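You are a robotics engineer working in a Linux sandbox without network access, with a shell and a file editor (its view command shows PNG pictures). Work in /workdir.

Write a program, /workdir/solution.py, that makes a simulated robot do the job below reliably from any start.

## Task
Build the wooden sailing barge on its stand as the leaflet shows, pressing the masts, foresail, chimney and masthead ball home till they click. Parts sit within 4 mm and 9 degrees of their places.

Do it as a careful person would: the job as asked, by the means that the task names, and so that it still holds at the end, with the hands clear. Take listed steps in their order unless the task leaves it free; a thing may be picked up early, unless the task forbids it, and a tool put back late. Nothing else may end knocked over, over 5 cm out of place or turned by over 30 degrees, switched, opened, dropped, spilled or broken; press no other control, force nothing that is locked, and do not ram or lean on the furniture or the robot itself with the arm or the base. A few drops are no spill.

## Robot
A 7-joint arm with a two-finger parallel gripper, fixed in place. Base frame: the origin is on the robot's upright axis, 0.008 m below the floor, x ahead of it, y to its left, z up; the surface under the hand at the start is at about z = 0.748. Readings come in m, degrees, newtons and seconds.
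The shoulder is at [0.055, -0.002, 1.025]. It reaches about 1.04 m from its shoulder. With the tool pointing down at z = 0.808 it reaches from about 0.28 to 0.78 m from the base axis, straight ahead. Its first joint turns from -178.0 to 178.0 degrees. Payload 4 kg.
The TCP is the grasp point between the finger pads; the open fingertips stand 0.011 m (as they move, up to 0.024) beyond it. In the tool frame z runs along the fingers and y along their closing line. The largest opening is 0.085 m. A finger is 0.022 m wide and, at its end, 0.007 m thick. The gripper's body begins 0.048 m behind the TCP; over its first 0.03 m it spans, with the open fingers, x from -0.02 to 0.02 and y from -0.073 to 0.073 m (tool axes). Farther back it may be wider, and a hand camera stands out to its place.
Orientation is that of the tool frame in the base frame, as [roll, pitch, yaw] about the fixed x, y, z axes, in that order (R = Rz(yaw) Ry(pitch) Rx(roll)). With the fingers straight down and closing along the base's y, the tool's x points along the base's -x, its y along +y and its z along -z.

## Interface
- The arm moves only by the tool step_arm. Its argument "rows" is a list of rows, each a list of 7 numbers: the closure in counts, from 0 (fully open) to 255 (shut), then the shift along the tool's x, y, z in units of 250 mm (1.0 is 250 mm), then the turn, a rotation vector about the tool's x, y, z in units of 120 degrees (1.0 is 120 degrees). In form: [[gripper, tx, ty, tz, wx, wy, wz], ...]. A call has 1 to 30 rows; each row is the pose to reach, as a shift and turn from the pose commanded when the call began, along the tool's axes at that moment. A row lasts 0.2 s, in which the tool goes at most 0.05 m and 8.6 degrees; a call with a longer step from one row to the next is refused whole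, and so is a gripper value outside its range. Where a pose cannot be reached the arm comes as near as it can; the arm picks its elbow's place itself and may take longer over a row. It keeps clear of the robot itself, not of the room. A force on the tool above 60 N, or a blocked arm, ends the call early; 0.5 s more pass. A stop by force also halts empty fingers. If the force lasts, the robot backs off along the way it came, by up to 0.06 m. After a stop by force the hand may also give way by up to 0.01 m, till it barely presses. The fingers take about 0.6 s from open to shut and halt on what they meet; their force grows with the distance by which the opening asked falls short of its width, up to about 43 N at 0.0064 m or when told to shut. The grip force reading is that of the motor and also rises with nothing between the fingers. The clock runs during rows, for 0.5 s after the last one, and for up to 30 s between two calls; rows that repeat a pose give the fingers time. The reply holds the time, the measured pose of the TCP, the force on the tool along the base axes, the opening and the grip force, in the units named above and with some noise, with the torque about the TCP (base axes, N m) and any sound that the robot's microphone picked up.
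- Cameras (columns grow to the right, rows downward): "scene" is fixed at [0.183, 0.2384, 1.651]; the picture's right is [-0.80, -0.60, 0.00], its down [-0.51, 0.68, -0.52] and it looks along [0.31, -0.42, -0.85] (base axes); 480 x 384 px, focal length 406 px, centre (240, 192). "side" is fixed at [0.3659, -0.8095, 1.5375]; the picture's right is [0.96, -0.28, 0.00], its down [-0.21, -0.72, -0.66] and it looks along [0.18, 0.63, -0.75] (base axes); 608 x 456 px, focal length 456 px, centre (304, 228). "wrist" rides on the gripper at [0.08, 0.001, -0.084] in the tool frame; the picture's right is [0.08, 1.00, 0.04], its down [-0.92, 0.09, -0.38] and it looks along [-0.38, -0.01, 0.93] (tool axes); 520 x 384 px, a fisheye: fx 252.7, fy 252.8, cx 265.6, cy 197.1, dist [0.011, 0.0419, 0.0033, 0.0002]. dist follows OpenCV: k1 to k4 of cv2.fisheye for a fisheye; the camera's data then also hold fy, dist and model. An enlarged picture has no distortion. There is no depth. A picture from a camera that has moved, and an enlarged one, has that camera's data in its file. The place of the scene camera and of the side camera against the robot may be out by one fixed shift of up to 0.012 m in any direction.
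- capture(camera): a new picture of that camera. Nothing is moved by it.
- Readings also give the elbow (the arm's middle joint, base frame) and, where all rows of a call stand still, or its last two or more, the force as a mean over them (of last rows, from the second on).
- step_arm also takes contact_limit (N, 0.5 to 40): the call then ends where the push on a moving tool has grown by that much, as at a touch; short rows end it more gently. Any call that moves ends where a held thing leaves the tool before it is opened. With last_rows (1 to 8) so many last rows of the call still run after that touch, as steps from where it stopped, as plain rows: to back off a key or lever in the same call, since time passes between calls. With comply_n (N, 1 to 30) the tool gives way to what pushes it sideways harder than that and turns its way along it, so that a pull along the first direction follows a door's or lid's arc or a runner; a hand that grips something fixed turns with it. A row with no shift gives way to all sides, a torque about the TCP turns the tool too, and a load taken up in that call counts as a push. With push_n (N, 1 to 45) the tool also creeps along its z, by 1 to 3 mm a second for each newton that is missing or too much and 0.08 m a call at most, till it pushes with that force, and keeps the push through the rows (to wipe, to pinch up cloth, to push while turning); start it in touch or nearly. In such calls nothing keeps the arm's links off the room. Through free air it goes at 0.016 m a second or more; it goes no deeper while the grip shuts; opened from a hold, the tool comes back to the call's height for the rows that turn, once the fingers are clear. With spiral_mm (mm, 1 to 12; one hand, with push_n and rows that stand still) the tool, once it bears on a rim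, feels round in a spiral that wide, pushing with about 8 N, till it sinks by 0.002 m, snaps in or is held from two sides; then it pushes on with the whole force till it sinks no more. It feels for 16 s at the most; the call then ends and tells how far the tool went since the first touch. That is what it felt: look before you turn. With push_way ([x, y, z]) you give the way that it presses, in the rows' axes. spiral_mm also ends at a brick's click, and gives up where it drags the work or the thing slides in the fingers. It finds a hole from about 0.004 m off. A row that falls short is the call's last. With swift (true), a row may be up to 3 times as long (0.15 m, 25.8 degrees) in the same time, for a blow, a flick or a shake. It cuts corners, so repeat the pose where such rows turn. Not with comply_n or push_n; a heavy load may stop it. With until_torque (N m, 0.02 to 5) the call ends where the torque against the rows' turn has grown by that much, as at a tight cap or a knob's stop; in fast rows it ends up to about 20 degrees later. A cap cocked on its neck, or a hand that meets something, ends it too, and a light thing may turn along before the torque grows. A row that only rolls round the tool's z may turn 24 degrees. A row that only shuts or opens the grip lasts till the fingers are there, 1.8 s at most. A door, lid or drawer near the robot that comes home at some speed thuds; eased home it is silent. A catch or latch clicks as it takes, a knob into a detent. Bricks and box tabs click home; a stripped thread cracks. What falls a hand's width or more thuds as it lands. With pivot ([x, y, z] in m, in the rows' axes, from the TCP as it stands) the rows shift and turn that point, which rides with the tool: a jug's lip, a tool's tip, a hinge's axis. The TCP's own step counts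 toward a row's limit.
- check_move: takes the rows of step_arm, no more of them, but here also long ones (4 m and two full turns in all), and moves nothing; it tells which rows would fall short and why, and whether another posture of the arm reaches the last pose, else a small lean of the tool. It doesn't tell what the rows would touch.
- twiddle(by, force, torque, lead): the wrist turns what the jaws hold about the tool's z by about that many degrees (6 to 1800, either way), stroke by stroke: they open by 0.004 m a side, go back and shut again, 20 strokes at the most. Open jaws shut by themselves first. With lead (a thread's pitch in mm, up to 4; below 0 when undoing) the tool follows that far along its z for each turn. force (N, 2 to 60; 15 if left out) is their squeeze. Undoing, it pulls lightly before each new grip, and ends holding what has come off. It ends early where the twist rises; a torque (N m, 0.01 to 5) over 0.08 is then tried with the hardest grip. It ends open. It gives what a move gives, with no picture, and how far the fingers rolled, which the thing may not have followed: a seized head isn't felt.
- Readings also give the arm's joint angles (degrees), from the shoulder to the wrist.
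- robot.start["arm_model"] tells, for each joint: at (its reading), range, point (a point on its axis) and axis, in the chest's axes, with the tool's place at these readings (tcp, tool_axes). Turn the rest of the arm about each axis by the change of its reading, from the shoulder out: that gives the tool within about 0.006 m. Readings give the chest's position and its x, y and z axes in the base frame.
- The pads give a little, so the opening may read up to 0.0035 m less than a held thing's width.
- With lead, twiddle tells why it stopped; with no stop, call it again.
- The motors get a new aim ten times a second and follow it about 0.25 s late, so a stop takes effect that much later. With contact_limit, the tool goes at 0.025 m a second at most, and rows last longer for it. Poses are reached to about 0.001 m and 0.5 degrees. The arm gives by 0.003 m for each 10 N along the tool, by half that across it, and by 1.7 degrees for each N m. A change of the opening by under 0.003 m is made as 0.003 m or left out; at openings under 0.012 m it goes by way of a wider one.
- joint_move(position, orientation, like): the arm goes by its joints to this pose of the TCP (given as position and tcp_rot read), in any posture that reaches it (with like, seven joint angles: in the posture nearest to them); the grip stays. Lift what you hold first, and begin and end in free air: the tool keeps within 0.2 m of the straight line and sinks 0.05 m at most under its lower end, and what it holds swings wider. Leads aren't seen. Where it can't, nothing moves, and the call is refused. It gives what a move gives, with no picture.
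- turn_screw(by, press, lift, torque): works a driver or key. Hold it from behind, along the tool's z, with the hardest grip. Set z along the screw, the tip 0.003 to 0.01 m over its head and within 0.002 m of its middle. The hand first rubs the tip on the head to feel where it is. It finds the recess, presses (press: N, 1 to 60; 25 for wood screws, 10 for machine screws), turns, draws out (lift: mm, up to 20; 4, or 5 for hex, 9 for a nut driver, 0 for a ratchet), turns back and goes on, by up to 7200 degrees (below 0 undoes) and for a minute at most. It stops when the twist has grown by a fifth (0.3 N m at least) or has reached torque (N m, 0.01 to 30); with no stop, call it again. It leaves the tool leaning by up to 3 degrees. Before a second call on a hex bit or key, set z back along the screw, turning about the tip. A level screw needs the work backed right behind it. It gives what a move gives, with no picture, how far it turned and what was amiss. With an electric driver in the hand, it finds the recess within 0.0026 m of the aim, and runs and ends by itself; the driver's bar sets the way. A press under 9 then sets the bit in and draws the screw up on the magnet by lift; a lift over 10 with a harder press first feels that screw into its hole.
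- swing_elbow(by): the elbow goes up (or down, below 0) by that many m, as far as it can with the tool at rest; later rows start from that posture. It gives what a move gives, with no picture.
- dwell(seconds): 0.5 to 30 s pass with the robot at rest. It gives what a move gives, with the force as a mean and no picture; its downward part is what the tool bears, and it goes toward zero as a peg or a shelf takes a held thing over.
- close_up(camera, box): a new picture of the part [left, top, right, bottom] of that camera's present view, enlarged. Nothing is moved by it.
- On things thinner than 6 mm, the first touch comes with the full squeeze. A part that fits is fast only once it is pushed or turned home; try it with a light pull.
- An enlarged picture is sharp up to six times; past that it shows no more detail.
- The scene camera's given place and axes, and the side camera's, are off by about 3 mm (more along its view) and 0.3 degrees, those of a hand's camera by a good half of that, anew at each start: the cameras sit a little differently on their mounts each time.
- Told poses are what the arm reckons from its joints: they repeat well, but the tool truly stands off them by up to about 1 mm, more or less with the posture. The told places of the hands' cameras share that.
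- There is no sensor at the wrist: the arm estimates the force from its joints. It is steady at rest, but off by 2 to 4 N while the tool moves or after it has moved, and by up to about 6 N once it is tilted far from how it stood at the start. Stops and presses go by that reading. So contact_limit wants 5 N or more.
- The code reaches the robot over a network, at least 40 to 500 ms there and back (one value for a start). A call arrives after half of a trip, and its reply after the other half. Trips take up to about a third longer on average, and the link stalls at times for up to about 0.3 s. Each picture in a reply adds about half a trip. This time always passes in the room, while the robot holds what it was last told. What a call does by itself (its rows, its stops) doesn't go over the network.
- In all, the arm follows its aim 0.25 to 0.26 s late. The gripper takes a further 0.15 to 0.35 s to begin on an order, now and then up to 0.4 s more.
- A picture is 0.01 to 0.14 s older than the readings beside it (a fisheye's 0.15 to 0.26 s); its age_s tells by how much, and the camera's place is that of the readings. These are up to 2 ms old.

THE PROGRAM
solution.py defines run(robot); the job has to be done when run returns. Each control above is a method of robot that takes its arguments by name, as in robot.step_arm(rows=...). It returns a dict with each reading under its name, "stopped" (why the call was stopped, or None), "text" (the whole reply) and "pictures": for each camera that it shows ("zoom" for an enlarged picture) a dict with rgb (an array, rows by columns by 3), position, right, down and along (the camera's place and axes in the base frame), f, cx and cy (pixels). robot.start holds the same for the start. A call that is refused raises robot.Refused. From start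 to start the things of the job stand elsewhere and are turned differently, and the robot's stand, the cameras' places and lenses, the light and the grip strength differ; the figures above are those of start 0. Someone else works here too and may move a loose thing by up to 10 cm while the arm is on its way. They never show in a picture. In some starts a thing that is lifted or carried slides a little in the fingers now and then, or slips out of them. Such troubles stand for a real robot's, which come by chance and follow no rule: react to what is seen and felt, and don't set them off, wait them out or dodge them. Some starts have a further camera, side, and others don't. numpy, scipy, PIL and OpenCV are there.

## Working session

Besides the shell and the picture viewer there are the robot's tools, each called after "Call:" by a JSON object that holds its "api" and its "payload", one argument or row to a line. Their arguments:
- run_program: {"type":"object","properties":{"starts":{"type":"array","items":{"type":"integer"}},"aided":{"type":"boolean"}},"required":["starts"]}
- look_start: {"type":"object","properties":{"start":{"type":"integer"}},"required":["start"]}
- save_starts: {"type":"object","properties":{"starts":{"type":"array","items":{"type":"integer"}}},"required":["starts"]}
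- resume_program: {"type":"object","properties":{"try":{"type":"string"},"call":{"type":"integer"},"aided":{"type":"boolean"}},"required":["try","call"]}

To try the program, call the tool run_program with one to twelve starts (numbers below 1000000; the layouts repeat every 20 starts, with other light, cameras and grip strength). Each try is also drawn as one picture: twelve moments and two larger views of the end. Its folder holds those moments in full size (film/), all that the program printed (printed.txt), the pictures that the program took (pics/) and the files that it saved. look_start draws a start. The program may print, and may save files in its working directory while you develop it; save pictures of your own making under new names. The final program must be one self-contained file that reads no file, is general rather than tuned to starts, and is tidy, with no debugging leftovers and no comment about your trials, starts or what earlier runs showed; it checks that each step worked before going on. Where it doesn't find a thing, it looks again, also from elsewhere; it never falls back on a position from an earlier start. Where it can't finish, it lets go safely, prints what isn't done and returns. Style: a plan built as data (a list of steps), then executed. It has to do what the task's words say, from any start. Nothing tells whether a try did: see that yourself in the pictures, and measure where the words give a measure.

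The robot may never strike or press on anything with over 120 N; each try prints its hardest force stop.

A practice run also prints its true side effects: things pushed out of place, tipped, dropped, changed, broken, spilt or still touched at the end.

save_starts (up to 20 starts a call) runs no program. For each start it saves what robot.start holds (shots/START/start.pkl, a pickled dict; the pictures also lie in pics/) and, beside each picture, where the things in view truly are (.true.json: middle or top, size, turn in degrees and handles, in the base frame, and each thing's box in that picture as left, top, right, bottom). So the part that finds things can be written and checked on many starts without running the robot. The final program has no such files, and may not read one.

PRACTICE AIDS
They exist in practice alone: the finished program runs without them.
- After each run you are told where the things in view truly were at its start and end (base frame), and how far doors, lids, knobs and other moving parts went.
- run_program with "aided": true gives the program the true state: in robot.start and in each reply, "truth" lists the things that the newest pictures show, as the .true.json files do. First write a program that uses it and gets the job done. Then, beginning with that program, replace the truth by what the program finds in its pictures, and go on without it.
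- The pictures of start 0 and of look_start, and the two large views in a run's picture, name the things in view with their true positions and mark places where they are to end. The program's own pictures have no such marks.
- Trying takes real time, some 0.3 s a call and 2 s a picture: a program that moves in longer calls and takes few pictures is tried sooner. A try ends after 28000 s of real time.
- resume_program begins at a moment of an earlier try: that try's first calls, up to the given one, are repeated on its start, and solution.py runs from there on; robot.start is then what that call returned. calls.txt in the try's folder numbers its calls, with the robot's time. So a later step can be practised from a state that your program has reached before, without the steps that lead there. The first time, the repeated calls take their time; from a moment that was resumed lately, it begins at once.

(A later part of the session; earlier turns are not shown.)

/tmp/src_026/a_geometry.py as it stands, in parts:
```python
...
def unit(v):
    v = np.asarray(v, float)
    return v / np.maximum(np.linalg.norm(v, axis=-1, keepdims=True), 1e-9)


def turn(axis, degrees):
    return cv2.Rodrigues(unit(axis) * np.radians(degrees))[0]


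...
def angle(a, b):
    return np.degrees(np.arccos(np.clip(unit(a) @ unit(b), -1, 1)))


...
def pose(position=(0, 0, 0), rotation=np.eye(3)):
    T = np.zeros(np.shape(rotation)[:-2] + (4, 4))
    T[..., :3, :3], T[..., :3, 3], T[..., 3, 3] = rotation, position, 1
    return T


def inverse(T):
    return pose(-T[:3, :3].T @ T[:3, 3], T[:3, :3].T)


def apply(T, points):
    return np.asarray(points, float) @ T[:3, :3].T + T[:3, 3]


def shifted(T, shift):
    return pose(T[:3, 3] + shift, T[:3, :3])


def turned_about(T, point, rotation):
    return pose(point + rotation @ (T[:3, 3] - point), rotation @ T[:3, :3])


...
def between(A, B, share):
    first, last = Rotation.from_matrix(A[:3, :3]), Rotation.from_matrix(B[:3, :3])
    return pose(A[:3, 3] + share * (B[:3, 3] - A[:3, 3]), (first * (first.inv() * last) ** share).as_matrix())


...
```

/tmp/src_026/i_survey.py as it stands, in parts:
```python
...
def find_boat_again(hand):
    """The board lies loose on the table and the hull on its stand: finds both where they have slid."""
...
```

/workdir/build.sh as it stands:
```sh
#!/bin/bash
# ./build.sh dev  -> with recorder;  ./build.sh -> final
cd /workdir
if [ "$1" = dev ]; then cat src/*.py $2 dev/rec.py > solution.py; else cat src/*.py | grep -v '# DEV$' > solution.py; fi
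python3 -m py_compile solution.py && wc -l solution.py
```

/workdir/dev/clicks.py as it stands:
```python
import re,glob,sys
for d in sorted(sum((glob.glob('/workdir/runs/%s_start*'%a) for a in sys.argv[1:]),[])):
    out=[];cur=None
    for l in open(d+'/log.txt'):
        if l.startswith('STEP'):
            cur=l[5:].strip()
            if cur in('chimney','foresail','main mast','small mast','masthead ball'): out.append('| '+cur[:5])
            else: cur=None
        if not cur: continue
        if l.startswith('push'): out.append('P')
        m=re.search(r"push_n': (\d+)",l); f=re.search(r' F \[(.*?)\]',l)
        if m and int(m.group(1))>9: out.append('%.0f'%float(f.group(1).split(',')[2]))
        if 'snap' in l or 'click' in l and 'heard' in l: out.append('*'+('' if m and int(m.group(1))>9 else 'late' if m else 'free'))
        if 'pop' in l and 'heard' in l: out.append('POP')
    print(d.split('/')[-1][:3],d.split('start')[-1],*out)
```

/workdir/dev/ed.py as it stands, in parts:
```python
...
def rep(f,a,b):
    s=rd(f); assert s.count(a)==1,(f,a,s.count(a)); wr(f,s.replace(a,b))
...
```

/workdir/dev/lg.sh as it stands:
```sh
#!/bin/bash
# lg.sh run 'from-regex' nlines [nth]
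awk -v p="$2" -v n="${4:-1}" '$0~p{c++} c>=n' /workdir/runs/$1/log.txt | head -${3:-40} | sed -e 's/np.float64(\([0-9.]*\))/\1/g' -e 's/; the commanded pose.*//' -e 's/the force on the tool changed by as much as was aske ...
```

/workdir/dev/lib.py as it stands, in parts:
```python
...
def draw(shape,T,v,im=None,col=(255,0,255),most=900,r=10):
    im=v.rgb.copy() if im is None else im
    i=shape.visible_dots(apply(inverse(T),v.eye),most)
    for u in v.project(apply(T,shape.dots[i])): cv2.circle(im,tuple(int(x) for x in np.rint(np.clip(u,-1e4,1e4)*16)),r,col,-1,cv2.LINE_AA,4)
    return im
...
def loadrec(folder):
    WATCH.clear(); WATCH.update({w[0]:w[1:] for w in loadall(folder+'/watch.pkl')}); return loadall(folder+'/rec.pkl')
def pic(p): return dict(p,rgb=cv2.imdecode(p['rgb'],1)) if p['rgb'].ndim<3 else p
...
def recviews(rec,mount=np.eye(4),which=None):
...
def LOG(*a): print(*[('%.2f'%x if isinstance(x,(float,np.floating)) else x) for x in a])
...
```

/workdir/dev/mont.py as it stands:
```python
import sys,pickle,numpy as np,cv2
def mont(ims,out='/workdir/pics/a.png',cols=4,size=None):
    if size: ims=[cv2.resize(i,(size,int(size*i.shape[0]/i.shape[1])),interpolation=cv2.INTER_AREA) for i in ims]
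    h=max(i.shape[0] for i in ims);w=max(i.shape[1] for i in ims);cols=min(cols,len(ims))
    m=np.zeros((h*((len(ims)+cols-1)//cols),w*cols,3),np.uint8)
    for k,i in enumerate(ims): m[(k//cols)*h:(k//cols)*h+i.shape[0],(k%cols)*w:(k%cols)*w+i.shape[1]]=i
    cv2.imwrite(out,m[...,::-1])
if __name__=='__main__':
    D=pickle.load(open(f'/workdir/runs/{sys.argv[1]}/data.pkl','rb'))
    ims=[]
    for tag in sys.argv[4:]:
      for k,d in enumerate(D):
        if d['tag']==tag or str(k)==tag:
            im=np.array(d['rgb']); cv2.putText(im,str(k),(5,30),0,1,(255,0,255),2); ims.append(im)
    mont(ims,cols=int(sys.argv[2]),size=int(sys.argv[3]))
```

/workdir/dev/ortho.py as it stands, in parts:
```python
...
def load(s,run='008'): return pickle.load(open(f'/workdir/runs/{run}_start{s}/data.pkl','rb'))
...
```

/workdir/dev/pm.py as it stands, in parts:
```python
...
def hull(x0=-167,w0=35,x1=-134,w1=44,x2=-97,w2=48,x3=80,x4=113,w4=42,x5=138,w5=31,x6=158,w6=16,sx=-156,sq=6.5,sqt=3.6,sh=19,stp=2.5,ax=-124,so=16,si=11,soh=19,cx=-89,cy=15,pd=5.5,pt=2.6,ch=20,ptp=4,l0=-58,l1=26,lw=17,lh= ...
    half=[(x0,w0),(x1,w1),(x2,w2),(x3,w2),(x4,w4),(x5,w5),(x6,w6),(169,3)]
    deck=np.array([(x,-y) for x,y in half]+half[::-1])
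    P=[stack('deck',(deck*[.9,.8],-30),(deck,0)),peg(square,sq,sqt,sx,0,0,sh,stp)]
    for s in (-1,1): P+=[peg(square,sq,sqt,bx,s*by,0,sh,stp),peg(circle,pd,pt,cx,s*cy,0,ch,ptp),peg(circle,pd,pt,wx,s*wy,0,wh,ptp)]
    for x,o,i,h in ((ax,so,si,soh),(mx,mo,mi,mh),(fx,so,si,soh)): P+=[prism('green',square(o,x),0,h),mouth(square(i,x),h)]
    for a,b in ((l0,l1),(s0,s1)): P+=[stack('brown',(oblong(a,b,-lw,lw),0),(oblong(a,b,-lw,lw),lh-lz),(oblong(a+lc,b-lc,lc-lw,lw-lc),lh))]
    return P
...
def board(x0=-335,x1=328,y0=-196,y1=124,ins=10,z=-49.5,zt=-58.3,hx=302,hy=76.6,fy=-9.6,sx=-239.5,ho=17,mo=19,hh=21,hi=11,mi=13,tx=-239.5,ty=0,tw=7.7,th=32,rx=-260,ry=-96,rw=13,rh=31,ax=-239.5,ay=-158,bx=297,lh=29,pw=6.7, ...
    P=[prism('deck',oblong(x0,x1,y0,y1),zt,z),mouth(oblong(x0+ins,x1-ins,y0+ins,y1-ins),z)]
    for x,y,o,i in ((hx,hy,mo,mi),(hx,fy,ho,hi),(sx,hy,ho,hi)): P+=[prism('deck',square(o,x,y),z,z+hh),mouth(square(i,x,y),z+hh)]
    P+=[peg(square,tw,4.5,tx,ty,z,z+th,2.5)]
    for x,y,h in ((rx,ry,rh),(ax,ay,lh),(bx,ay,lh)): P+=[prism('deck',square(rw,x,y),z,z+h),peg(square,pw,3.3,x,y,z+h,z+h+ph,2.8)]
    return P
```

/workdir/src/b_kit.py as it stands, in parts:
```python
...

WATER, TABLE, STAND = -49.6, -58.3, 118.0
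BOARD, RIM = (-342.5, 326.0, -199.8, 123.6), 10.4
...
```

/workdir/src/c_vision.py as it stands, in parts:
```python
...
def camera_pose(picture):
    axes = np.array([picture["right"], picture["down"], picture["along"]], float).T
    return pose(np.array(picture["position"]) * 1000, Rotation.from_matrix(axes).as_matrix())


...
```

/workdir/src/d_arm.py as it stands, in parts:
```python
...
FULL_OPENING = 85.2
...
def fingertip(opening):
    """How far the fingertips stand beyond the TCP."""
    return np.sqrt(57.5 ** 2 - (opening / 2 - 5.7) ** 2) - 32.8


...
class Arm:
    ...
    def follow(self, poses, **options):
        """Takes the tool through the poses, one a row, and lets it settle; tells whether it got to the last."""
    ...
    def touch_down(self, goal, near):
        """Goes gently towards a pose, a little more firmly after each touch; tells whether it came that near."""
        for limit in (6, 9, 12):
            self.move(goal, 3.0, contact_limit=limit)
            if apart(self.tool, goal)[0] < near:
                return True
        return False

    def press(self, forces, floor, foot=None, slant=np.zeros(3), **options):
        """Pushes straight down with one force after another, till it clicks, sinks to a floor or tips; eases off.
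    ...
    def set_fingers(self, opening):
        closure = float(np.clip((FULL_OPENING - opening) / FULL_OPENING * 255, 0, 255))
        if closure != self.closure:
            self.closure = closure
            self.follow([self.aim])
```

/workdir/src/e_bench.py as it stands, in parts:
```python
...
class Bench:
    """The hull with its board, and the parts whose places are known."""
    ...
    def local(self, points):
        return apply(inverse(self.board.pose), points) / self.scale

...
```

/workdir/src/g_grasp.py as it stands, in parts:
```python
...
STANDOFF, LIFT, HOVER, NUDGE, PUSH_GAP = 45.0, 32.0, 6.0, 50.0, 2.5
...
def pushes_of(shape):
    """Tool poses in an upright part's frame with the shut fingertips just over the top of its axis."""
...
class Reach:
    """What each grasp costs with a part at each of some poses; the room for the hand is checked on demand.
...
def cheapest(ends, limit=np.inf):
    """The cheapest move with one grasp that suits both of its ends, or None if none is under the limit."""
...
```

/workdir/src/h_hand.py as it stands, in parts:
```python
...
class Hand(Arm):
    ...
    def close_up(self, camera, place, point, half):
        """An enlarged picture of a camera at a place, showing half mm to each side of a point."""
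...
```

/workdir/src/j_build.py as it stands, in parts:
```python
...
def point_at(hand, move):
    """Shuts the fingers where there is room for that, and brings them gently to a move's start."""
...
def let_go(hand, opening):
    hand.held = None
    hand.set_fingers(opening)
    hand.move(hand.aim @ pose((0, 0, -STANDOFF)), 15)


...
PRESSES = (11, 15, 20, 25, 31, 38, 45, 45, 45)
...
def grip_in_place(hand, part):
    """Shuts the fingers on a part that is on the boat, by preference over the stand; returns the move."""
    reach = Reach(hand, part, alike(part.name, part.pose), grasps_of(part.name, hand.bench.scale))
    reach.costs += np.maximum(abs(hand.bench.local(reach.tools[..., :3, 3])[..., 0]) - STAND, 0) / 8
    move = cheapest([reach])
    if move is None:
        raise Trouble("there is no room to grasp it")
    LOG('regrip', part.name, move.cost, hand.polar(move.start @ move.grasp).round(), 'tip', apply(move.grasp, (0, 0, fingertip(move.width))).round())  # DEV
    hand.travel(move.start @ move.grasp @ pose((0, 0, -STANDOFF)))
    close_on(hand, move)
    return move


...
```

Call:
{"api": "resume_program", "payload": {
  "try": "027_start105",
  "call": 432
}}

```text
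start 105: the program ran to its end; ended at 854 s after 13 calls; force stops 0; side effects: none; picture: runs/028_start105/film.png
truly, at the start (base frame, m): rudder middle [0.57, 0.086, 0.77], turned 114.0 degrees; leeboard middle [0.5, 0.09, 0.757], turned 46.0 degrees; leeboard middle [0.648, -0.363, 0.757], turned 26.0 degrees; deck cabin middle [0.535, 0.252, 0.76], turned -1.0 degrees; long hatch cover middle [0.393, -0.182, 0.754], turned 83.0 degrees; toy barrel middle [0.63, -0.005, 0.76], turned 50.0 degrees; toy barrel middle [0.494, -0.065, 0.751], turned 98.0 degrees; toy barrel middle [0.456, -0.122, 0.751], turned 122.0 degrees; toy barrel middle [0.531, -0.36, 0.751], turned -9.0 degrees; short hatch cover middle [0.541, -0.182, 0.762], turned 15.0 degrees; lifebuoy middle [0.6, -0.211, 0.754], turned -155.0 degrees; windlass middle [0.584, -0.462, 0.75], turned -113.0 degrees; topsail middle [0.696, 0.134, 0.762], turned 40.0 degrees; stove chimney middle [0.482, 0.194, 0.747], turned 4.0 degrees; small mast middle [0.764, 0.183, 0.799], turned -84.0 degrees; main mast middle [0.82, -0.325, 0.832], turned -84.0 degrees
truly, at the end (base frame, m): rudder middle [0.699, 0.079, 0.791], turned -83.0 degrees; leeboard middle [0.675, -0.076, 0.791], turned -83.0 degrees; leeboard middle [0.757, -0.066, 0.791], turned -83.0 degrees; deck cabin middle [0.708, -0.002, 0.813], turned 97.0 degrees; long hatch cover middle [0.716, -0.072, 0.811], turned -83.0 degrees; toy barrel middle [0.715, -0.061, 0.824], turned -51.0 degrees; toy barrel middle [0.713, -0.04, 0.824], turned -175.0 degrees; toy barrel middle [0.718, -0.083, 0.824], turned 76.0 degrees; toy barrel middle [0.721, -0.105, 0.824], turned -68.0 degrees; short hatch cover middle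 [0.727, -0.167, 0.811], turned 97.0 degrees; lifebuoy middle [0.728, -0.167, 0.818], turned -98.0 degrees; windlass middle [0.732, -0.203, 0.807], turned -83.0 degrees; topsail middle [0.419, -0.33, 0.754], turned 44.0 degrees; stove chimney middle [0.708, -0.002, 0.831], turned 22.0 degrees; small mast middle [0.765, 0.183, 0.799], turned -84.0 degrees; main mast middle [0.82, -0.325, 0.832], turned -84.0 degrees
calls 13 real 173 cpu 1
```

```bash
cd /workdir && cat > dev/pl.sh <<'E'
#!/bin/bash
grep -a "push_n\|^point\|^regrip\|^inspect\|^refind hull\|Trace\|Error" /workdir/runs/$1/log.txt | sed -e "s/step_arm//; s/{'push_n': \([0-9]*\)}/P\1/" -e 's/ j \[[^]]*\]//' -e 's/mean force: \[[^]]*\]//' -e 's/ t [0-9.]*//' -e 's/  */ /g' -e 's/hardest press.*N//'| cut -c1-130
E
chmod +x dev/pl.sh; dev/pl.sh 028_start105
```

```text
point 1.39 [-19. 711. 869. -9. -7. -50.] [ 8. 0. 48.] shift [0. 0. 0.]
 #6 5 P11 [ 734.1 -230.5 866.4] F [-0.9, -1.3, 11.1] op 0.0 
 #7 25 P15 [ 735.1 -229.4 866.3] F [-2.4, -0.2, 16.1] op 0.0 
 #8 25 P20 [ 735.2 -229.4 865.9] F [0.1, -0.9, 20.9] op 0.0 
 #9 25 P25 [ 735.4 -231.9 864.2] F [0.5, -3.7, 24.0] op 0.0 
 #10 25 P31 [ 735.1 -232.2 863.7] F [2.7, -6.4, 31.2] op 0.0 
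 #11 25 P38 [ 736.5 -233.6 866.9] F [0.3, 1.9, 6.0] op 0.0 stops so far: 1 stopped in row 25: the arm was blocked; the commanded p
 #12 8 P4 [ 738.2 -233.7 867.1] F [-2.2, 2.8, 5.4] op 0.0 stops so far: 1
```

```bash
cd /workdir && grep -a "close_up" runs/027_start102/log.txt | tail -60 | awk '{print $1}' | paste -sd' '; python3 - <<'E'
exec(open('/workdir/dev/lib.py').read())
ims=[]
d='/workdir/runs/027_start105'; T,k,m=pickle.load(open(d+'/cal.pkl','rb')); b=Bench(T,k); rec=loadrec(d)
import re
L=open(d+'/log.txt').read()
ns=[int(re.findall(r'#(\d+)',L[:x.start()])[-1]) for x in re.finditer('refind hull',L)]
print(ns)
for n in (ns[0],ns[-4]):
    v=recviews(rec,m,[n])[n]; ims.append(draw(b.board.shape,T,v,most=2500))
del rec
ims.append(cv2.imread('/workdir/start0/pics/000_side.png')[...,::-1].copy())
mont(ims,cols=3,size=520)
E
```

```text
#509 #510 #511 #513 #514 #516 #517 #519 #520 #522 #523 #524 #525 #526 #527 #528 #530 #531 #532 #533 #534 #535 #536 #539 #540 #543 #546 #547 #548 #550 #551 #553 #555 #557 #558 #559 #560 #561 #562 #563 #564 #566 #567 #568 #569 #570 #571 #572 #574 #575 #576 #577 #578 #579 #580 #581 #582 #584 #585 #587
[471, 510, 568, 607, 663, 703, 726, 802, 842, 897, 924, 942, 959, 1001, 1017, 1062, 1079]
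```

View /workdir/pics/a.png

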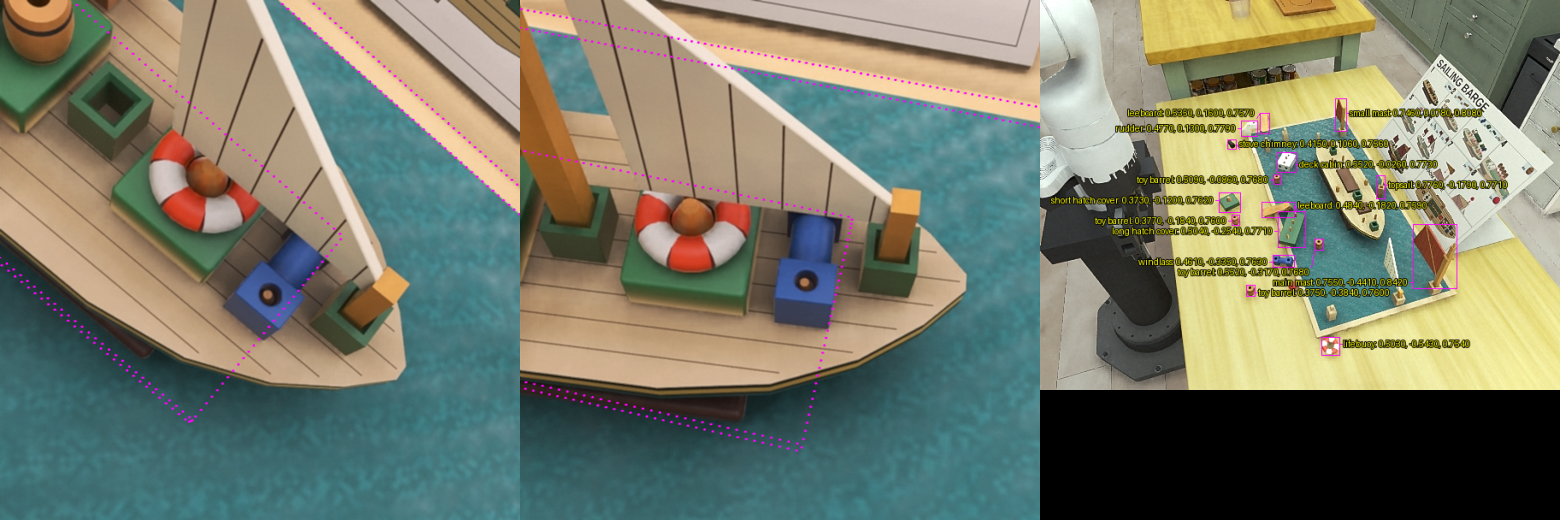

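```bash
cd /workdir && python3 dev/resume.py 027_start105 433 0 <<'E'
H=bench.hull.pose; aft=-H[:3,0]
move = cheapest([Reach(hand, part, part.pose[None], pushes_of(part.shape))])
point_at(hand, move)
hand.touch_down(shifted(hand.aim, -3.5 * Z), 8.0)
def shot():
    LOG('inspect tool', apply(inverse(H),apply(hand.tool,(0,0,fingertip(0)))), hand.force@H[:3,:3])
    hand.close_up('scene',camera_pose(robot.start['pictures']['scene']),apply(H,(40,0,0)),190)
    if 'side' in robot.start['pictures']: hand.close_up('side',camera_pose(robot.start['pictures']['side']),apply(H,(60,0,0)),130)
hand.follow([hand.aim]*3,push_n=15,push_way=(-hand.aim[2,:3]).tolist()); shot()
for k in range(7):
    G=turned_about(shifted(hand.aim,-4*aft),apply(hand.aim,(0,0,fingertip(0)))-4*aft,turn(H[:3,1],2.5))
    hand.follow([between(hand.aim,G,s) for s in (.25,.5,.75,1,1,1)],push_n=25,push_way=(-hand.aim[2,:3]).tolist())
    LOG('inspect tool', apply(inverse(H),apply(hand.tool,(0,0,fingertip(0)))), hand.force@H[:3,:3])
shot()
for f in (31,38,45):
    if not hand.clicked: hand.follow([hand.aim]*6,push_n=f,push_way=(unit(.6*aft-Z)@hand.aim[:3,:3]).tolist())
shot()
E
./build.sh dev /tmp/extra.py
```

```text
2300 solution.py
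```

Call:
{"api": "resume_program", "payload": {
  "try": "027_start105",
  "call": 432
}}

```text
start 105: the program ran to its end; ended at 847 s after 22 calls; force stops 0; side effects: barge hull is still touched; picture: runs/029_start105/film.png
truly, at the start (base frame, m): rudder middle [0.57, 0.086, 0.77], turned 114.0 degrees; leeboard middle [0.5, 0.09, 0.757], turned 46.0 degrees; leeboard middle [0.648, -0.363, 0.757], turned 26.0 degrees; deck cabin middle [0.535, 0.252, 0.76], turned -1.0 degrees; long hatch cover middle [0.393, -0.182, 0.754], turned 83.0 degrees; toy barrel middle [0.63, -0.005, 0.76], turned 50.0 degrees; toy barrel middle [0.494, -0.065, 0.751], turned 98.0 degrees; toy barrel middle [0.456, -0.122, 0.751], turned 122.0 degrees; toy barrel middle [0.531, -0.36, 0.751], turned -9.0 degrees; short hatch cover middle [0.541, -0.182, 0.762], turned 15.0 degrees; lifebuoy middle [0.6, -0.211, 0.754], turned -155.0 degrees; windlass middle [0.584, -0.462, 0.75], turned -113.0 degrees; topsail middle [0.696, 0.134, 0.762], turned 40.0 degrees; stove chimney middle [0.482, 0.194, 0.747], turned 4.0 degrees; small mast middle [0.764, 0.183, 0.799], turned -84.0 degrees; main mast middle [0.82, -0.325, 0.832], turned -84.0 degrees
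truly, at the end (base frame, m): rudder middle [0.685, 0.095, 0.798], turned -80.0 degrees; leeboard middle [0.67, -0.06, 0.794], turned -80.0 degrees; leeboard middle [0.75, -0.047, 0.794], turned -80.0 degrees; deck cabin middle [0.699, 0.009, 0.829], turned 100.0 degrees; long hatch cover middle [0.71, -0.055, 0.815], turned -80.0 degrees; toy barrel middle [0.709, -0.044, 0.827], turned -45.0 degrees; toy barrel middle [0.705, -0.022, 0.828], turned -174.0 degrees; toy barrel middle [0.712, -0.066, 0.826], turned 78.0 degrees; toy barrel middle [0.716, -0.087, 0.826], turned -66.0 degrees; short hatch cover middle [0.726, -0.15, 0.811], turned 100.0 degrees; lifebuoy middle [0.727, -0.151, 0.818], turned -92.0 degrees; windlass middle [0.733, -0.185, 0.806], turned -80.0 degrees; topsail middle [0.419, -0.33, 0.754], turned 44.0 degrees; stove chimney middle [0.7, 0.002, 0.846], turned 23.0 degrees; small mast middle [0.765, 0.183, 0.799], turned -84.0 degrees; main mast middle [0.821, -0.324, 0.832], turned -84.0 degrees
calls 22 real 185 cpu 1
```

```bash
cd /workdir && dev/pl.sh 029_start105; python3 - <<'E'
exec(open('/workdir/dev/lib.py').read())
rec=loadrec('/workdir/runs/029_start105')
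mont([pic(r[2]['pictures']['zoom'])['rgb'] for r in rec if r[0]=='close_up'],cols=3,size=480)
E
```

```text
point 1.39 [-19. 711. 869. -9. -7. -50.] [ 8. 0. 48.] shift [0. 0. 0.]
 #6 5 P15 [ 735. -230.8 866.1] F [-2.2, -0.8, 14.9] op 0.0 
inspect tool [148.4 1.96 45.73] [ 0.55 -2.26 14.9 ]
 #9 8 P25 [ 736. -243.3 858.2] F [-1.9, -4.9, 22.5] op 0.0 
inspect tool [160.13 1.85 37.69] [ 4.66 -2.4 22.5 ]
 #10 8 P25 [ 736.6 -247.1 855.8] F [-2.7, -3.8, 24.4] op 0.0 
inspect tool [162.8 2.04 35.12] [ 3.48 -3.07 24.4 ]
 #11 8 P25 [ 737.6 -253. 851.9] F [-0.6, -4.5, 23.3] op 0.0 
inspect tool [167.9 2.41 31.13] [ 4.4 -1.06 23.3 ]
 #12 8 P25 [ 738.5 -259.3 847.2] F [1.9, -6.7, 23.0] op 0.0 
inspect tool [173.11 2.64 26.36] [ 6.86 1.18 23. ]
 #13 8 P25 [ 738.5 -262.6 845.6] F [1.1, -5.4, 24.8] op 0.0 
inspect tool [175.37 2.32 24.75] [ 5.48 0.53 24.8 ]
 #14 8 P25 [ 739.2 -264.9 844.7] F [-0.9, -4.1, 24.2] op 0.0 
inspect tool [176.5 2.81 23.88] [ 3.97 -1.32 24.2 ]
 #15 8 P25 [ 737.2 -265.8 814.1] F [2.0, -2.0, -1.7] op 0.0 
inspect tool [175.97 0.13 -6.66] [ 2.21 1.77 -1.7 ]
inspect tool [175.97 0.13 -6.66] [ 2.21 1.77 -1.7 ]
 #18 8 P31 [ 734.5 -243.6 781.8] F [0.0, -3.1, 6.3] op 0.0 
 #19 8 P38 [ 737.5 -244.3 780.3] F [-1.2, 3.0, 9.1] op 0.0 stops so far: 1 stopped in row 8: the arm was blocked (hand on somethin
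 #20 8 P45 [ 740.1 -244.6 779.8] F [-2.7, 1.4, 8.8] op 0.0 stops so far: 2 stopped in row 8: the arm was blocked (hand on somethin
inspect tool [156.36 6.9 -40.92] [-1.69 -2.52 8.8 ]
```

View /workdir/pics/a.png

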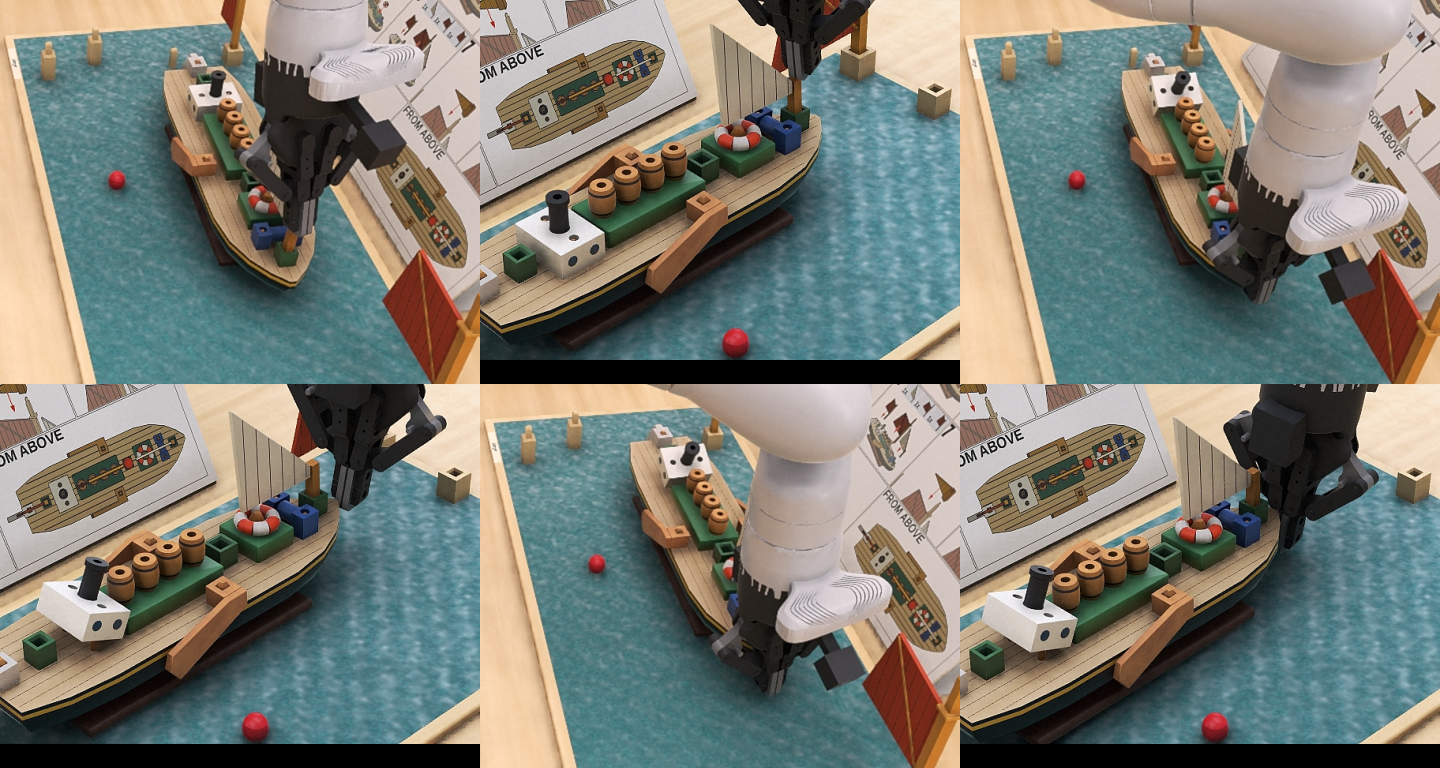

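```bash
cd /workdir && python3 - <<'E'
exec(open('/workdir/dev/ed.py').read())
rep('b_kit.py','-58.3, 118.0','-58.3, 104.0')
rep('j_build.py','''    reach.costs += np.maximum(abs(hand.bench.local(reach.tools[..., :3, 3])[..., 0]) - STAND, 0) / 8
''','''    reach.costs += np.linalg.norm((reach.tools[..., :2, :] @ (0, 0, fingertip(0) - 6, 1) - part.pose[:2, 3]), axis=-1) / 5
''')
E
python3 dev/resume.py 027_start105 433 0 <<'E'
aft=-bench.hull.pose[:3,0]
move = grip_in_place(hand, part)
hand.press(PRESSES, hand.tool[2, 3] - 9, part.pose, 0.5*aft)
let_go(hand, move.opening)
hand.set_fingers(FULL_OPENING)
find_boat_again(hand)
E
./build.sh dev /tmp/extra.py
```

```text
2289 solution.py
```

Call:
{"api": "resume_program", "payload": {
  "try": "027_start105",
  "call": 432
}}

```text
start 105: the program ran to its end; ended at 874 s after 23 calls; force stops 0; side effects: none; picture: runs/030_start105/film.png
truly, at the start (base frame, m): rudder middle [0.57, 0.086, 0.77], turned 114.0 degrees; leeboard middle [0.5, 0.09, 0.757], turned 46.0 degrees; leeboard middle [0.648, -0.363, 0.757], turned 26.0 degrees; deck cabin middle [0.535, 0.252, 0.76], turned -1.0 degrees; long hatch cover middle [0.393, -0.182, 0.754], turned 83.0 degrees; toy barrel middle [0.63, -0.005, 0.76], turned 50.0 degrees; toy barrel middle [0.494, -0.065, 0.751], turned 98.0 degrees; toy barrel middle [0.456, -0.122, 0.751], turned 122.0 degrees; toy barrel middle [0.531, -0.36, 0.751], turned -9.0 degrees; short hatch cover middle [0.541, -0.182, 0.762], turned 15.0 degrees; lifebuoy middle [0.6, -0.211, 0.754], turned -155.0 degrees; windlass middle [0.584, -0.462, 0.75], turned -113.0 degrees; topsail middle [0.696, 0.134, 0.762], turned 40.0 degrees; stove chimney middle [0.482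, 0.194, 0.747], turned 4.0 degrees; small mast middle [0.764, 0.183, 0.799], turned -84.0 degrees; main mast middle [0.82, -0.325, 0.832], turned -84.0 degrees
truly, at the end (base frame, m): rudder middle [0.697, 0.079, 0.791], turned -83.0 degrees; leeboard middle [0.676, -0.076, 0.791], turned -83.0 degrees; leeboard middle [0.757, -0.065, 0.791], turned -83.0 degrees; deck cabin middle [0.707, -0.002, 0.813], turned 97.0 degrees; long hatch cover middle [0.716, -0.072, 0.811], turned -83.0 degrees; toy barrel middle [0.715, -0.061, 0.824], turned -51.0 degrees; toy barrel middle [0.712, -0.039, 0.824], turned -174.0 degrees; toy barrel middle [0.718, -0.083, 0.824], turned 77.0 degrees; toy barrel middle [0.721, -0.105, 0.824], turned -68.0 degrees; short hatch cover middle [0.729, -0.167, 0.811], turned 97.0 degrees; lifebuoy middle [0.729, -0.167, 0.818], turned -97.0 degrees; windlass middle [0.733, -0.202, 0.807], turned -82.0 degrees; topsail middle [0.419, -0.33, 0.754], turned 44.0 degrees; stove chimney middle [0.707, -0.002, 0.831], turned 22.0 degrees; small mast middle [0.765, 0.184, 0.799], turned -84.0 degrees; main mast middle [0.821, -0.324, 0.832], turned -84.0 degrees
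calls 23 real 167 cpu 2
```

```bash
cd /workdir && dev/pl.sh 030_start105
```

```text
regrip foresail 1.36 [-18. 710. 849. -8. -4. -65.] tip [ 1. 0. 27.]
 #6 5 P11 [ 733.8 -224.9 849. ] F [0.5, -4.2, 10.5] op 7.6 
 #7 25 P15 [ 734.1 -224.3 848.6] F [-1.6, -5.4, 14.4] op 7.6 
 #8 25 P20 [ 734.1 -223.9 847.8] F [-2.9, -6.1, 19.1] op 7.6 
 #9 25 P25 [ 734.6 -223.6 846.4] F [-3.2, -7.0, 24.4] op 7.6 
 #10 25 P31 [ 734.4 -224.3 843.8] F [-1.0, -9.1, 29.9] op 7.6 
 #11 25 P38 [ 735.4 -221.7 844.1] F [-1.4, 2.6, 5.5] op 7.6 stops so far: 1 stopped in row 25: the arm was blocked; the commanded 
 #12 8 P4 [ 735.5 -221.7 844.1] F [-1.9, 0.9, 5.1] op 7.6 stops so far: 1
refind hull 0.74 [-1.83 0.43 -0.01] 1.09
```

```bash
cd /workdir && python3 dev/resume.py 027_start105 433 0 <<'E'
aft=-bench.hull.pose[:3,0]
move = grip_in_place(hand, part)
hand.press((11,20,31,45), hand.tool[2, 3] - 9, part.pose, 0.5*aft)
let_go(hand, move.opening)
hand.set_fingers(FULL_OPENING)
find_boat_again(hand)
E
./build.sh dev /tmp/extra.py; sed -i 's/| cut -c1-130/| sed -e "s\/stops so far: [0-9]*\/\/; s\/; the commanded pose is now the measured one\/\/" | cut -c1-150/' dev/pl.sh
```

```text
2289 solution.py
```

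Call:
{"api": "resume_program", "payload": {
  "try": "027_start105",
  "call": 432
}}

```text
start 105: the program ran to its end; ended at 863 s after 21 calls; force stops 0; side effects: none; picture: runs/031_start105/film.png
truly, at the start (base frame, m): rudder middle [0.57, 0.086, 0.77], turned 114.0 degrees; leeboard middle [0.5, 0.09, 0.757], turned 46.0 degrees; leeboard middle [0.648, -0.363, 0.757], turned 26.0 degrees; deck cabin middle [0.535, 0.252, 0.76], turned -1.0 degrees; long hatch cover middle [0.393, -0.182, 0.754], turned 83.0 degrees; toy barrel middle [0.63, -0.005, 0.76], turned 50.0 degrees; toy barrel middle [0.494, -0.065, 0.751], turned 98.0 degrees; toy barrel middle [0.456, -0.122, 0.751], turned 122.0 degrees; toy barrel middle [0.531, -0.36, 0.751], turned -9.0 degrees; short hatch cover middle [0.541, -0.182, 0.762], turned 15.0 degrees; lifebuoy middle [0.6, -0.211, 0.754], turned -155.0 degrees; windlass middle [0.584, -0.462, 0.75], turned -113.0 degrees; topsail middle [0.696, 0.134, 0.762], turned 40.0 degrees; stove chimney middle [0.482, 0.194, 0.747], turned 4.0 degrees; small mast middle [0.764, 0.183, 0.799], turned -84.0 degrees; main mast middle [0.82, -0.325, 0.832], turned -84.0 degrees
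truly, at the end (base frame, m): rudder middle [0.695, 0.079, 0.791], turned -81.0 degrees; leeboard middle [0.674, -0.076, 0.791], turned -82.0 degrees; leeboard middle [0.756, -0.065, 0.791], turned -82.0 degrees; deck cabin middle [0.706, -0.002, 0.813], turned 98.0 degrees; long hatch cover middle [0.716, -0.071, 0.811], turned -82.0 degrees; toy barrel middle [0.714, -0.06, 0.824], turned -47.0 degrees; toy barrel middle [0.711, -0.039, 0.824], turned -173.0 degrees; toy barrel middle [0.717, -0.082, 0.824], turned 77.0 degrees; toy barrel middle [0.72, -0.104, 0.824], turned -67.0 degrees; short hatch cover middle [0.729, -0.167, 0.811], turned 98.0 degrees; lifebuoy middle [0.729, -0.167, 0.818], turned -97.0 degrees; windlass middle [0.733, -0.202, 0.807], turned -82.0 degrees; topsail middle [0.419, -0.33, 0.754], turned 44.0 degrees; stove chimney middle [0.706, -0.002, 0.831], turned 22.0 degrees; small mast middle [0.765, 0.183, 0.799], turned -84.0 degrees; main mast middle [0.821, -0.324, 0.832], turned -84.0 degrees
calls 21 real 124 cpu 2
```

```bash
cd /workdir && dev/pl.sh 031_start105; dev/pl.sh 030_start105 | grep P38; dev/pl.sh 028_start105 | grep P38; grep -a "blocked" runs/02[5678]*/log.txt runs/03*/log.txt | grep push_n | sed -e 's/.log.txt.*push_n//' -e 's/ t .* j / j /' -e 's/the commanded pose is now the measured one//' -e 's/stops so far: [0-9]*//'| cut -c1-260 | head -20
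```

```text
regrip foresail 1.36 [-18. 710. 849. -8. -4. -65.] tip [ 1. 0. 27.]
 #6 5 P11 [ 734.1 -224. 848.4] F [0.2, -3.5, 10.5] op 7.6 
 #7 25 P20 [ 734.1 -223.5 847.8] F [-2.0, -6.2, 18.8] op 7.6 
 #8 25 P31 [ 734.4 -223.1 845.5] F [-3.4, -10.9, 28.9] op 7.6 
 #9 25 P45 [ 735.2 -218.2 840. ] F [-1.3, 0.7, 2.7] op 7.6  stopped in row 25: the arm was blocked
 #10 8 P4 [ 735.3 -218.2 840. ] F [-1.6, -0.3, 3.8] op 7.6 
refind hull 0.73 [-2.18 -0.29 -0.01] 1.35
 #11 25 P38 [ 735.4 -221.7 844.1] F [-1.4, 2.6, 5.5] op 7.6  stopped in row 25: the arm was blocked
 #11 25 P38 [ 736.5 -233.6 866.9] F [0.3, 1.9, 6.0] op 0.0  stopped in row 25: the arm was blocked
runs/025_start48': 45} j [4, 41, 36, 71, -31, 50, 14] mean force: [-4.99, 2.67, 44.56]  stopped in row 25: the arm was blocked; 
runs/025_start51': 38} j [0, 41, 25, 66, -24, 51, 14] mean force: [-0.23, 2.38, 37.44]  stopped in row 25: the arm was blocked; 
runs/027_start105': 38} j [0, 67, 43, 39, -32, 77, -50] mean force: [5.23, -11.66, 37.29] heard: snap  stopped in row 25: the arm was blocked; 
runs/027_start108': 45} j [6, 50, 16, 54, -14, 65, 3] mean force: [-6.51, 0.46, 44.68]  stopped in row 15: the arm was blocked; 
runs/028_start105': 38} j [-18, 59, -10, 46, 21, 67, -64] mean force: [2.93, -10.35, 36.77]  stopped in row 25: the arm was blocked; 
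runs/030_start105': 38} j [-17, 63, -10, 40, 20, 73, -77] mean force: [-0.85, -13.83, 36.24]  stopped in row 25: the arm was blocked; 
runs/031_start105': 45} j [-17, 64, -12, 39, 21, 74, -78] mean force: [-4.25, -14.23, 44.33]  stopped in row 25: the arm was blocked; 
```

```bash
cd /workdir && python3 dev/resume.py 027_start105 433 0 <<'E'
aft=-bench.hull.pose[:3,0]
reach=Reach(hand, part, part.pose[None], pushes_of(part.shape))
reach.costs+=angle(reach.tools[...,:3,2],0.3*aft-Z)/5
move = cheapest([reach])
LOG('inspect tool z',move.grasp[:3,2],'y',move.grasp[:3,1])
point_at(hand, move)
hand.touch_down(shifted(hand.aim, -3.5 * Z), 8.0)
hand.press((11,20,25,31,35,45), (move.start @ move.grasp)[2, 3] - PUSH_GAP - 7, part.pose, 0.45*aft)
hand.move(shifted(hand.aim, 4 * HOVER * Z), 8)
E
./build.sh dev /tmp/extra.py; sed -i "s/-e 's\/mean force: \\\\\[\[^]\]\*\\\\\]\/\/'/-e 's\/ F \\\\[[^]]*\\\\]\/\/; s\/mean force:\/F\/'/" dev/pl.sh; cat dev/pl.sh
```

```text
2292 solution.py
#!/bin/bash
grep -a "push_n\|^point\|^regrip\|^inspect\|^refind hull\|Trace\|Error" /workdir/runs/$1/log.txt | sed -e "s/step_arm//; s/{'push_n': \([0-9]*\)}/P\1/" -e 's/ j \[[^]]*\]//' -e 's/ F \[[^]]*\]//; s/mean force:/F/' -e 's/ t [0-9.]*//' -e 's/  */ /g' -e 's/hardest press.*N//'| sed -e "s/stops so far: [0-9]*//; s/; the commanded pose is now the measured one//" | cut -c1-150
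```

Call:
{"api": "resume_program", "payload": {
  "try": "027_start105",
  "call": 432
}}

```text
start 105: the program ran to its end; ended at 852 s after 13 calls; force stops 0; side effects: the hand isn't clear of barge fore; picture: runs/032_start105/film.png
truly, at the start (base frame, m): rudder middle [0.57, 0.086, 0.77], turned 114.0 degrees; leeboard middle [0.5, 0.09, 0.757], turned 46.0 degrees; leeboard middle [0.648, -0.363, 0.757], turned 26.0 degrees; deck cabin middle [0.535, 0.252, 0.76], turned -1.0 degrees; long hatch cover middle [0.393, -0.182, 0.754], turned 83.0 degrees; toy barrel middle [0.63, -0.005, 0.76], turned 50.0 degrees; toy barrel middle [0.494, -0.065, 0.751], turned 98.0 degrees; toy barrel middle [0.456, -0.122, 0.751], turned 122.0 degrees; toy barrel middle [0.531, -0.36, 0.751], turned -9.0 degrees; short hatch cover middle [0.541, -0.182, 0.762], turned 15.0 degrees; lifebuoy middle [0.6, -0.211, 0.754], turned -155.0 degrees; windlass middle [0.584, -0.462, 0.75], turned -113.0 degrees; topsail middle [0.696, 0.134, 0.762], turned 40.0 degrees; stove chimney middle [0.482, 0.194, 0.747], turned 4.0 degrees; small mast middle [0.764, 0.183, 0.799], turned -84.0 degrees; main mast middle [0.82, -0.325, 0.832], turned -84.0 degrees
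truly, at the end (base frame, m): rudder middle [0.689, 0.078, 0.791], turned -81.0 degrees; leeboard middle [0.672, -0.078, 0.791], turned -81.0 degrees; leeboard middle [0.753, -0.064, 0.791], turned -81.0 degrees; deck cabin middle [0.702, -0.003, 0.813], turned 99.0 degrees; long hatch cover middle [0.713, -0.072, 0.811], turned -81.0 degrees; toy barrel middle [0.711, -0.061, 0.824], turned -49.0 degrees; toy barrel middle [0.708, -0.04, 0.824], turned -172.0 degrees; toy barrel middle [0.715, -0.083, 0.824], turned 79.0 degrees; toy barrel middle [0.719, -0.105, 0.824], turned -66.0 degrees; short hatch cover middle [0.728, -0.167, 0.811], turned 99.0 degrees; lifebuoy middle [0.729, -0.166, 0.818], turned -95.0 degrees; windlass middle [0.734, -0.202, 0.807], turned -81.0 degrees; topsail middle [0.419, -0.33, 0.754], turned 44.0 degrees; stove chimney middle [0.702, -0.003, 0.831], turned 24.0 degrees; small mast middle [0.765, 0.184, 0.799], turned -84.0 degrees; main mast middle [0.821, -0.324, 0.832], turned -84.0 degrees
calls 13 real 148 cpu 1
```

```bash
cd /workdir && dev/pl.sh 032_start105
```

```text
inspect tool z [-0.24 0.24 -0.94] y [0.71 0.71 0. ]
point 4.82 [-19. 710. 867. 17. -8. 71.] [ 4. 0. 47.] shift [0. 0. 0.]
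 #6 5 P11 [ 729.5 -236.7 863.9] op 0.0 F [-1.18, -1.75, 8.12]
 #7 25 P20 [ 729.6 -235.5 863.3] op 0.0 F [-3.32, -4.2, 19.79]
 #8 25 P25 [ 729.3 -236.6 861.9] op 0.0 F [-4.3, -6.44, 24.71]
 #9 25 P31 [ 729.8 -237.5 860.8] op 0.0 F [-4.52, -9.05, 30.56]
 #10 25 P35 [ 730.2 -237.6 860.3] op 0.0 F [-4.63, -11.45, 34.36]
 #11 25 P45 [ 731.9 -240.3 862. ] op 0.0 F [-4.25, -16.88, 42.04]  stopped in row 25: the arm was blocked
 #12 8 P4 [ 732.7 -240.6 861.9] op 0.0 F [0.3, 0.2, 4.49] 
```

```bash
cd /workdir && python3 dev/clicks.py 025 026 | cut -c1-230 | grep chimn; dev/lg.sh 027_start108 'STEP small mast' 90 | grep -a "push_n\|^point\|^regrip\|^inspect\|^insert\|^take" | sed -e "s/{'push_n': \([0-9]*\)}/P\1/" -e 's/ j \[[^]]*\]//' | cut -c1-130
```

```text
025 42 | chimn 13 19 24 * | fores 13 19 25 30 * | main  12 18 * | small 13 19 *
025 46 | chimn 14 20 24 32 * | fores 10 16 23 * | main  13 18 * | small 13 18 24 * | masth 12 19 24 *
025 48 | chimn 12 19 P 12 18 * | fores 12 * | main  11 18 * | small 11 19 24 * | masth 11 18 25 31 37 5 P 12 17 24 *
025 51 | chimn 12 * | fores 11 18 * | main  13 20 24 30 * | small 11 19 24 30 * | masth 11 20 25 31 3 P 11 19 25 30 *
025 52 | chimn 13 20 * | fores 11 19 26 * | main  12 18 * | small 13 18 * | masth 10 18 25 30 38 44 45 46 P 12 19 25 32 *
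025 55 | chimn 13 18 * | fores 12 17 24 27 * | main  11 * | small 11 * | masth 11 19 24 P 12 21 26 *
025 58 | chimn 13 19 * | fores 13 19 * | main  12 19 24 30 * | small 13 19 25 30 * | masth 12 *
025 61 | chimn 12 20 25 * | fores 11 * | main  12 18 * | small 13 19 * | masth 11 19 24 31 *
025 65 | chimn 13 * | fores 11 17 24 31 38 * | main  12 * | small 12 * | masth 11 19 *
025 70 | chimn 13 * | fores 13 19 24 30 36 P 13 19 25 31 P 12 19 25 31 13 18 24 30 P 12 18 26 31 38 *late | main  12 19 * | small 12 18 * | masth 12 18 *
025 77 | chimn 12 * | fores 10 18 25 30 * | main  12 19 * | small 12 20 * | masth 12 20 *
026 0 | chimn 11 15 * | fores P P P P P P
026 12 | chimn 11 15 19 * | fores 12 15 * | main  10 14 * | small 12 15 20 * | masth 12 16 *
026 4 | chimn 10 * | fores
026 9 | chimn 11 * | fores 10 P 11 15 20 25 30 11 14 19 25 30 36 P 11 15 20 25 32 11 14 20 25 30 37 * | main  P 11 14 * | small 10 15 * | masth 10 *
take small mast cost 2.85 width 7.93 opening 19.93 polar [8. 773. 860. -6. -22. -12.] put [-1. 685. 911. -2. -22. -4.] axis [1. 0.
insert small mast off [0.54 -0.21 1.42]
 #630 sa 5 P11 t 1159.10 [747.7 -13.4 911.9] F [-1.1,1.2,10.2] op 8.1
 #631 sa 15 P15 t 1162.70 [749. -14.1 911.5] F [-1.4,1.0,14.4] op 8.1
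 #632 sa 15 P20 t 1166.30 [748.8 -14. 911.3] F [-3.0,1.0,19.4] op 8.1
 #633 sa 15 P25 t 1169.90 [748.8 -13.4 908.3] F [-1.9,0.5,24.6] op 8.1
 #634 sa 15 P31 t 1173.50 [748.6 -13.7 906.4] F [-2.6,1.4,30.3] op 8.1
 #635 sa 8 P4 t 1175.60 [746. -13.5 907. ] F [0.1,1.6,3.8] op 8.1
inspect small mast 1 0.93 [0.16 0.05 0.93] [-0.4 -2.52 -0.14]
point 0.55 [-1. 691. 921. -1. -10. -4.] [0. 0. 106.] shift [0. 0. 0.]
 #645 sa 5 P11 t 1192.20 [752.8 -14.1 919.9] F [-0.3,1.4,11.4] op 0.0
 #646 sa 15 P15 t 1195.80 [753.3 -14.1 919.5] F [0.2,0.0,14.9] op 0.0
 #647 sa 15 P20 t 1199.40 [753.3 -14.1 919.4] F [-1.1,-0.2,20.1] op 0.0
 #648 sa 15 P25 t 1203.00 [753.3 -14.1 919.2] F [-3.7,-0.3,25.9] op 0.0
 #649 sa 15 P31 t 1206.60 [753.4 -14.1 919.1] F [-4.9,-0.7,31.5] op 0.0
 #650 sa 15 P38 t 1210.10 [753.8 -14.3 918.9] F [-4.7,0.2,38.1] op 0.0
 #651 sa 15 P45 t 1214.20 [754.3 -14. 920.5] F [-1.1,1.0,5.3] op 0.0 stopped in row 15: the arm was blocked
 #652 sa 8 P4 t 1216.40 [755.4 -13.6 920.5] F [-0.6,0.9,4.2] op 0.0 
inspect small mast 1 0.87 [0.29 -0.21 1.18] [-1.78 -2.57 -0.4 ]
regrip small mast 2.74 [-1. 689. 911. -1. -15. -4.] tip [0. 0. 96.]
 #662 sa 5 P11 t 1231.30 [749.7 -13.2 910.5] F [-4.8,1.6,11.4] op 8.1 
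 #663 sa 25 P15 t 1236.90 [750.7 -13. 909.2] F [-4.1,1.4,13.2] op 8.1 
 #664 sa 25 P20 t 1242.50 [751.6 -13.1 907.2] F [-2.7,0.8,19.9] op 8.1 
 #665 sa 25 P25 t 1248.00 [751.4 -12.5 906.1] F [-3.5,2.1,24.2] op 8.1 
 #666 sa 25 P31 t 1253.60 [751.1 -13.1 905.4] F [-0.9,2.2,30.5] op 8.1 
 #667 sa 25 P38 t 1259.20 [749.9 -11.8 904.5] F [-5.5,4.6,37.5] op 8.1 heard: snap 
 #668 sa 8 P4 t 1261.50 [749.4 -11.8 905.1] F [1.9,3.5,4.1] op 8.1 
```

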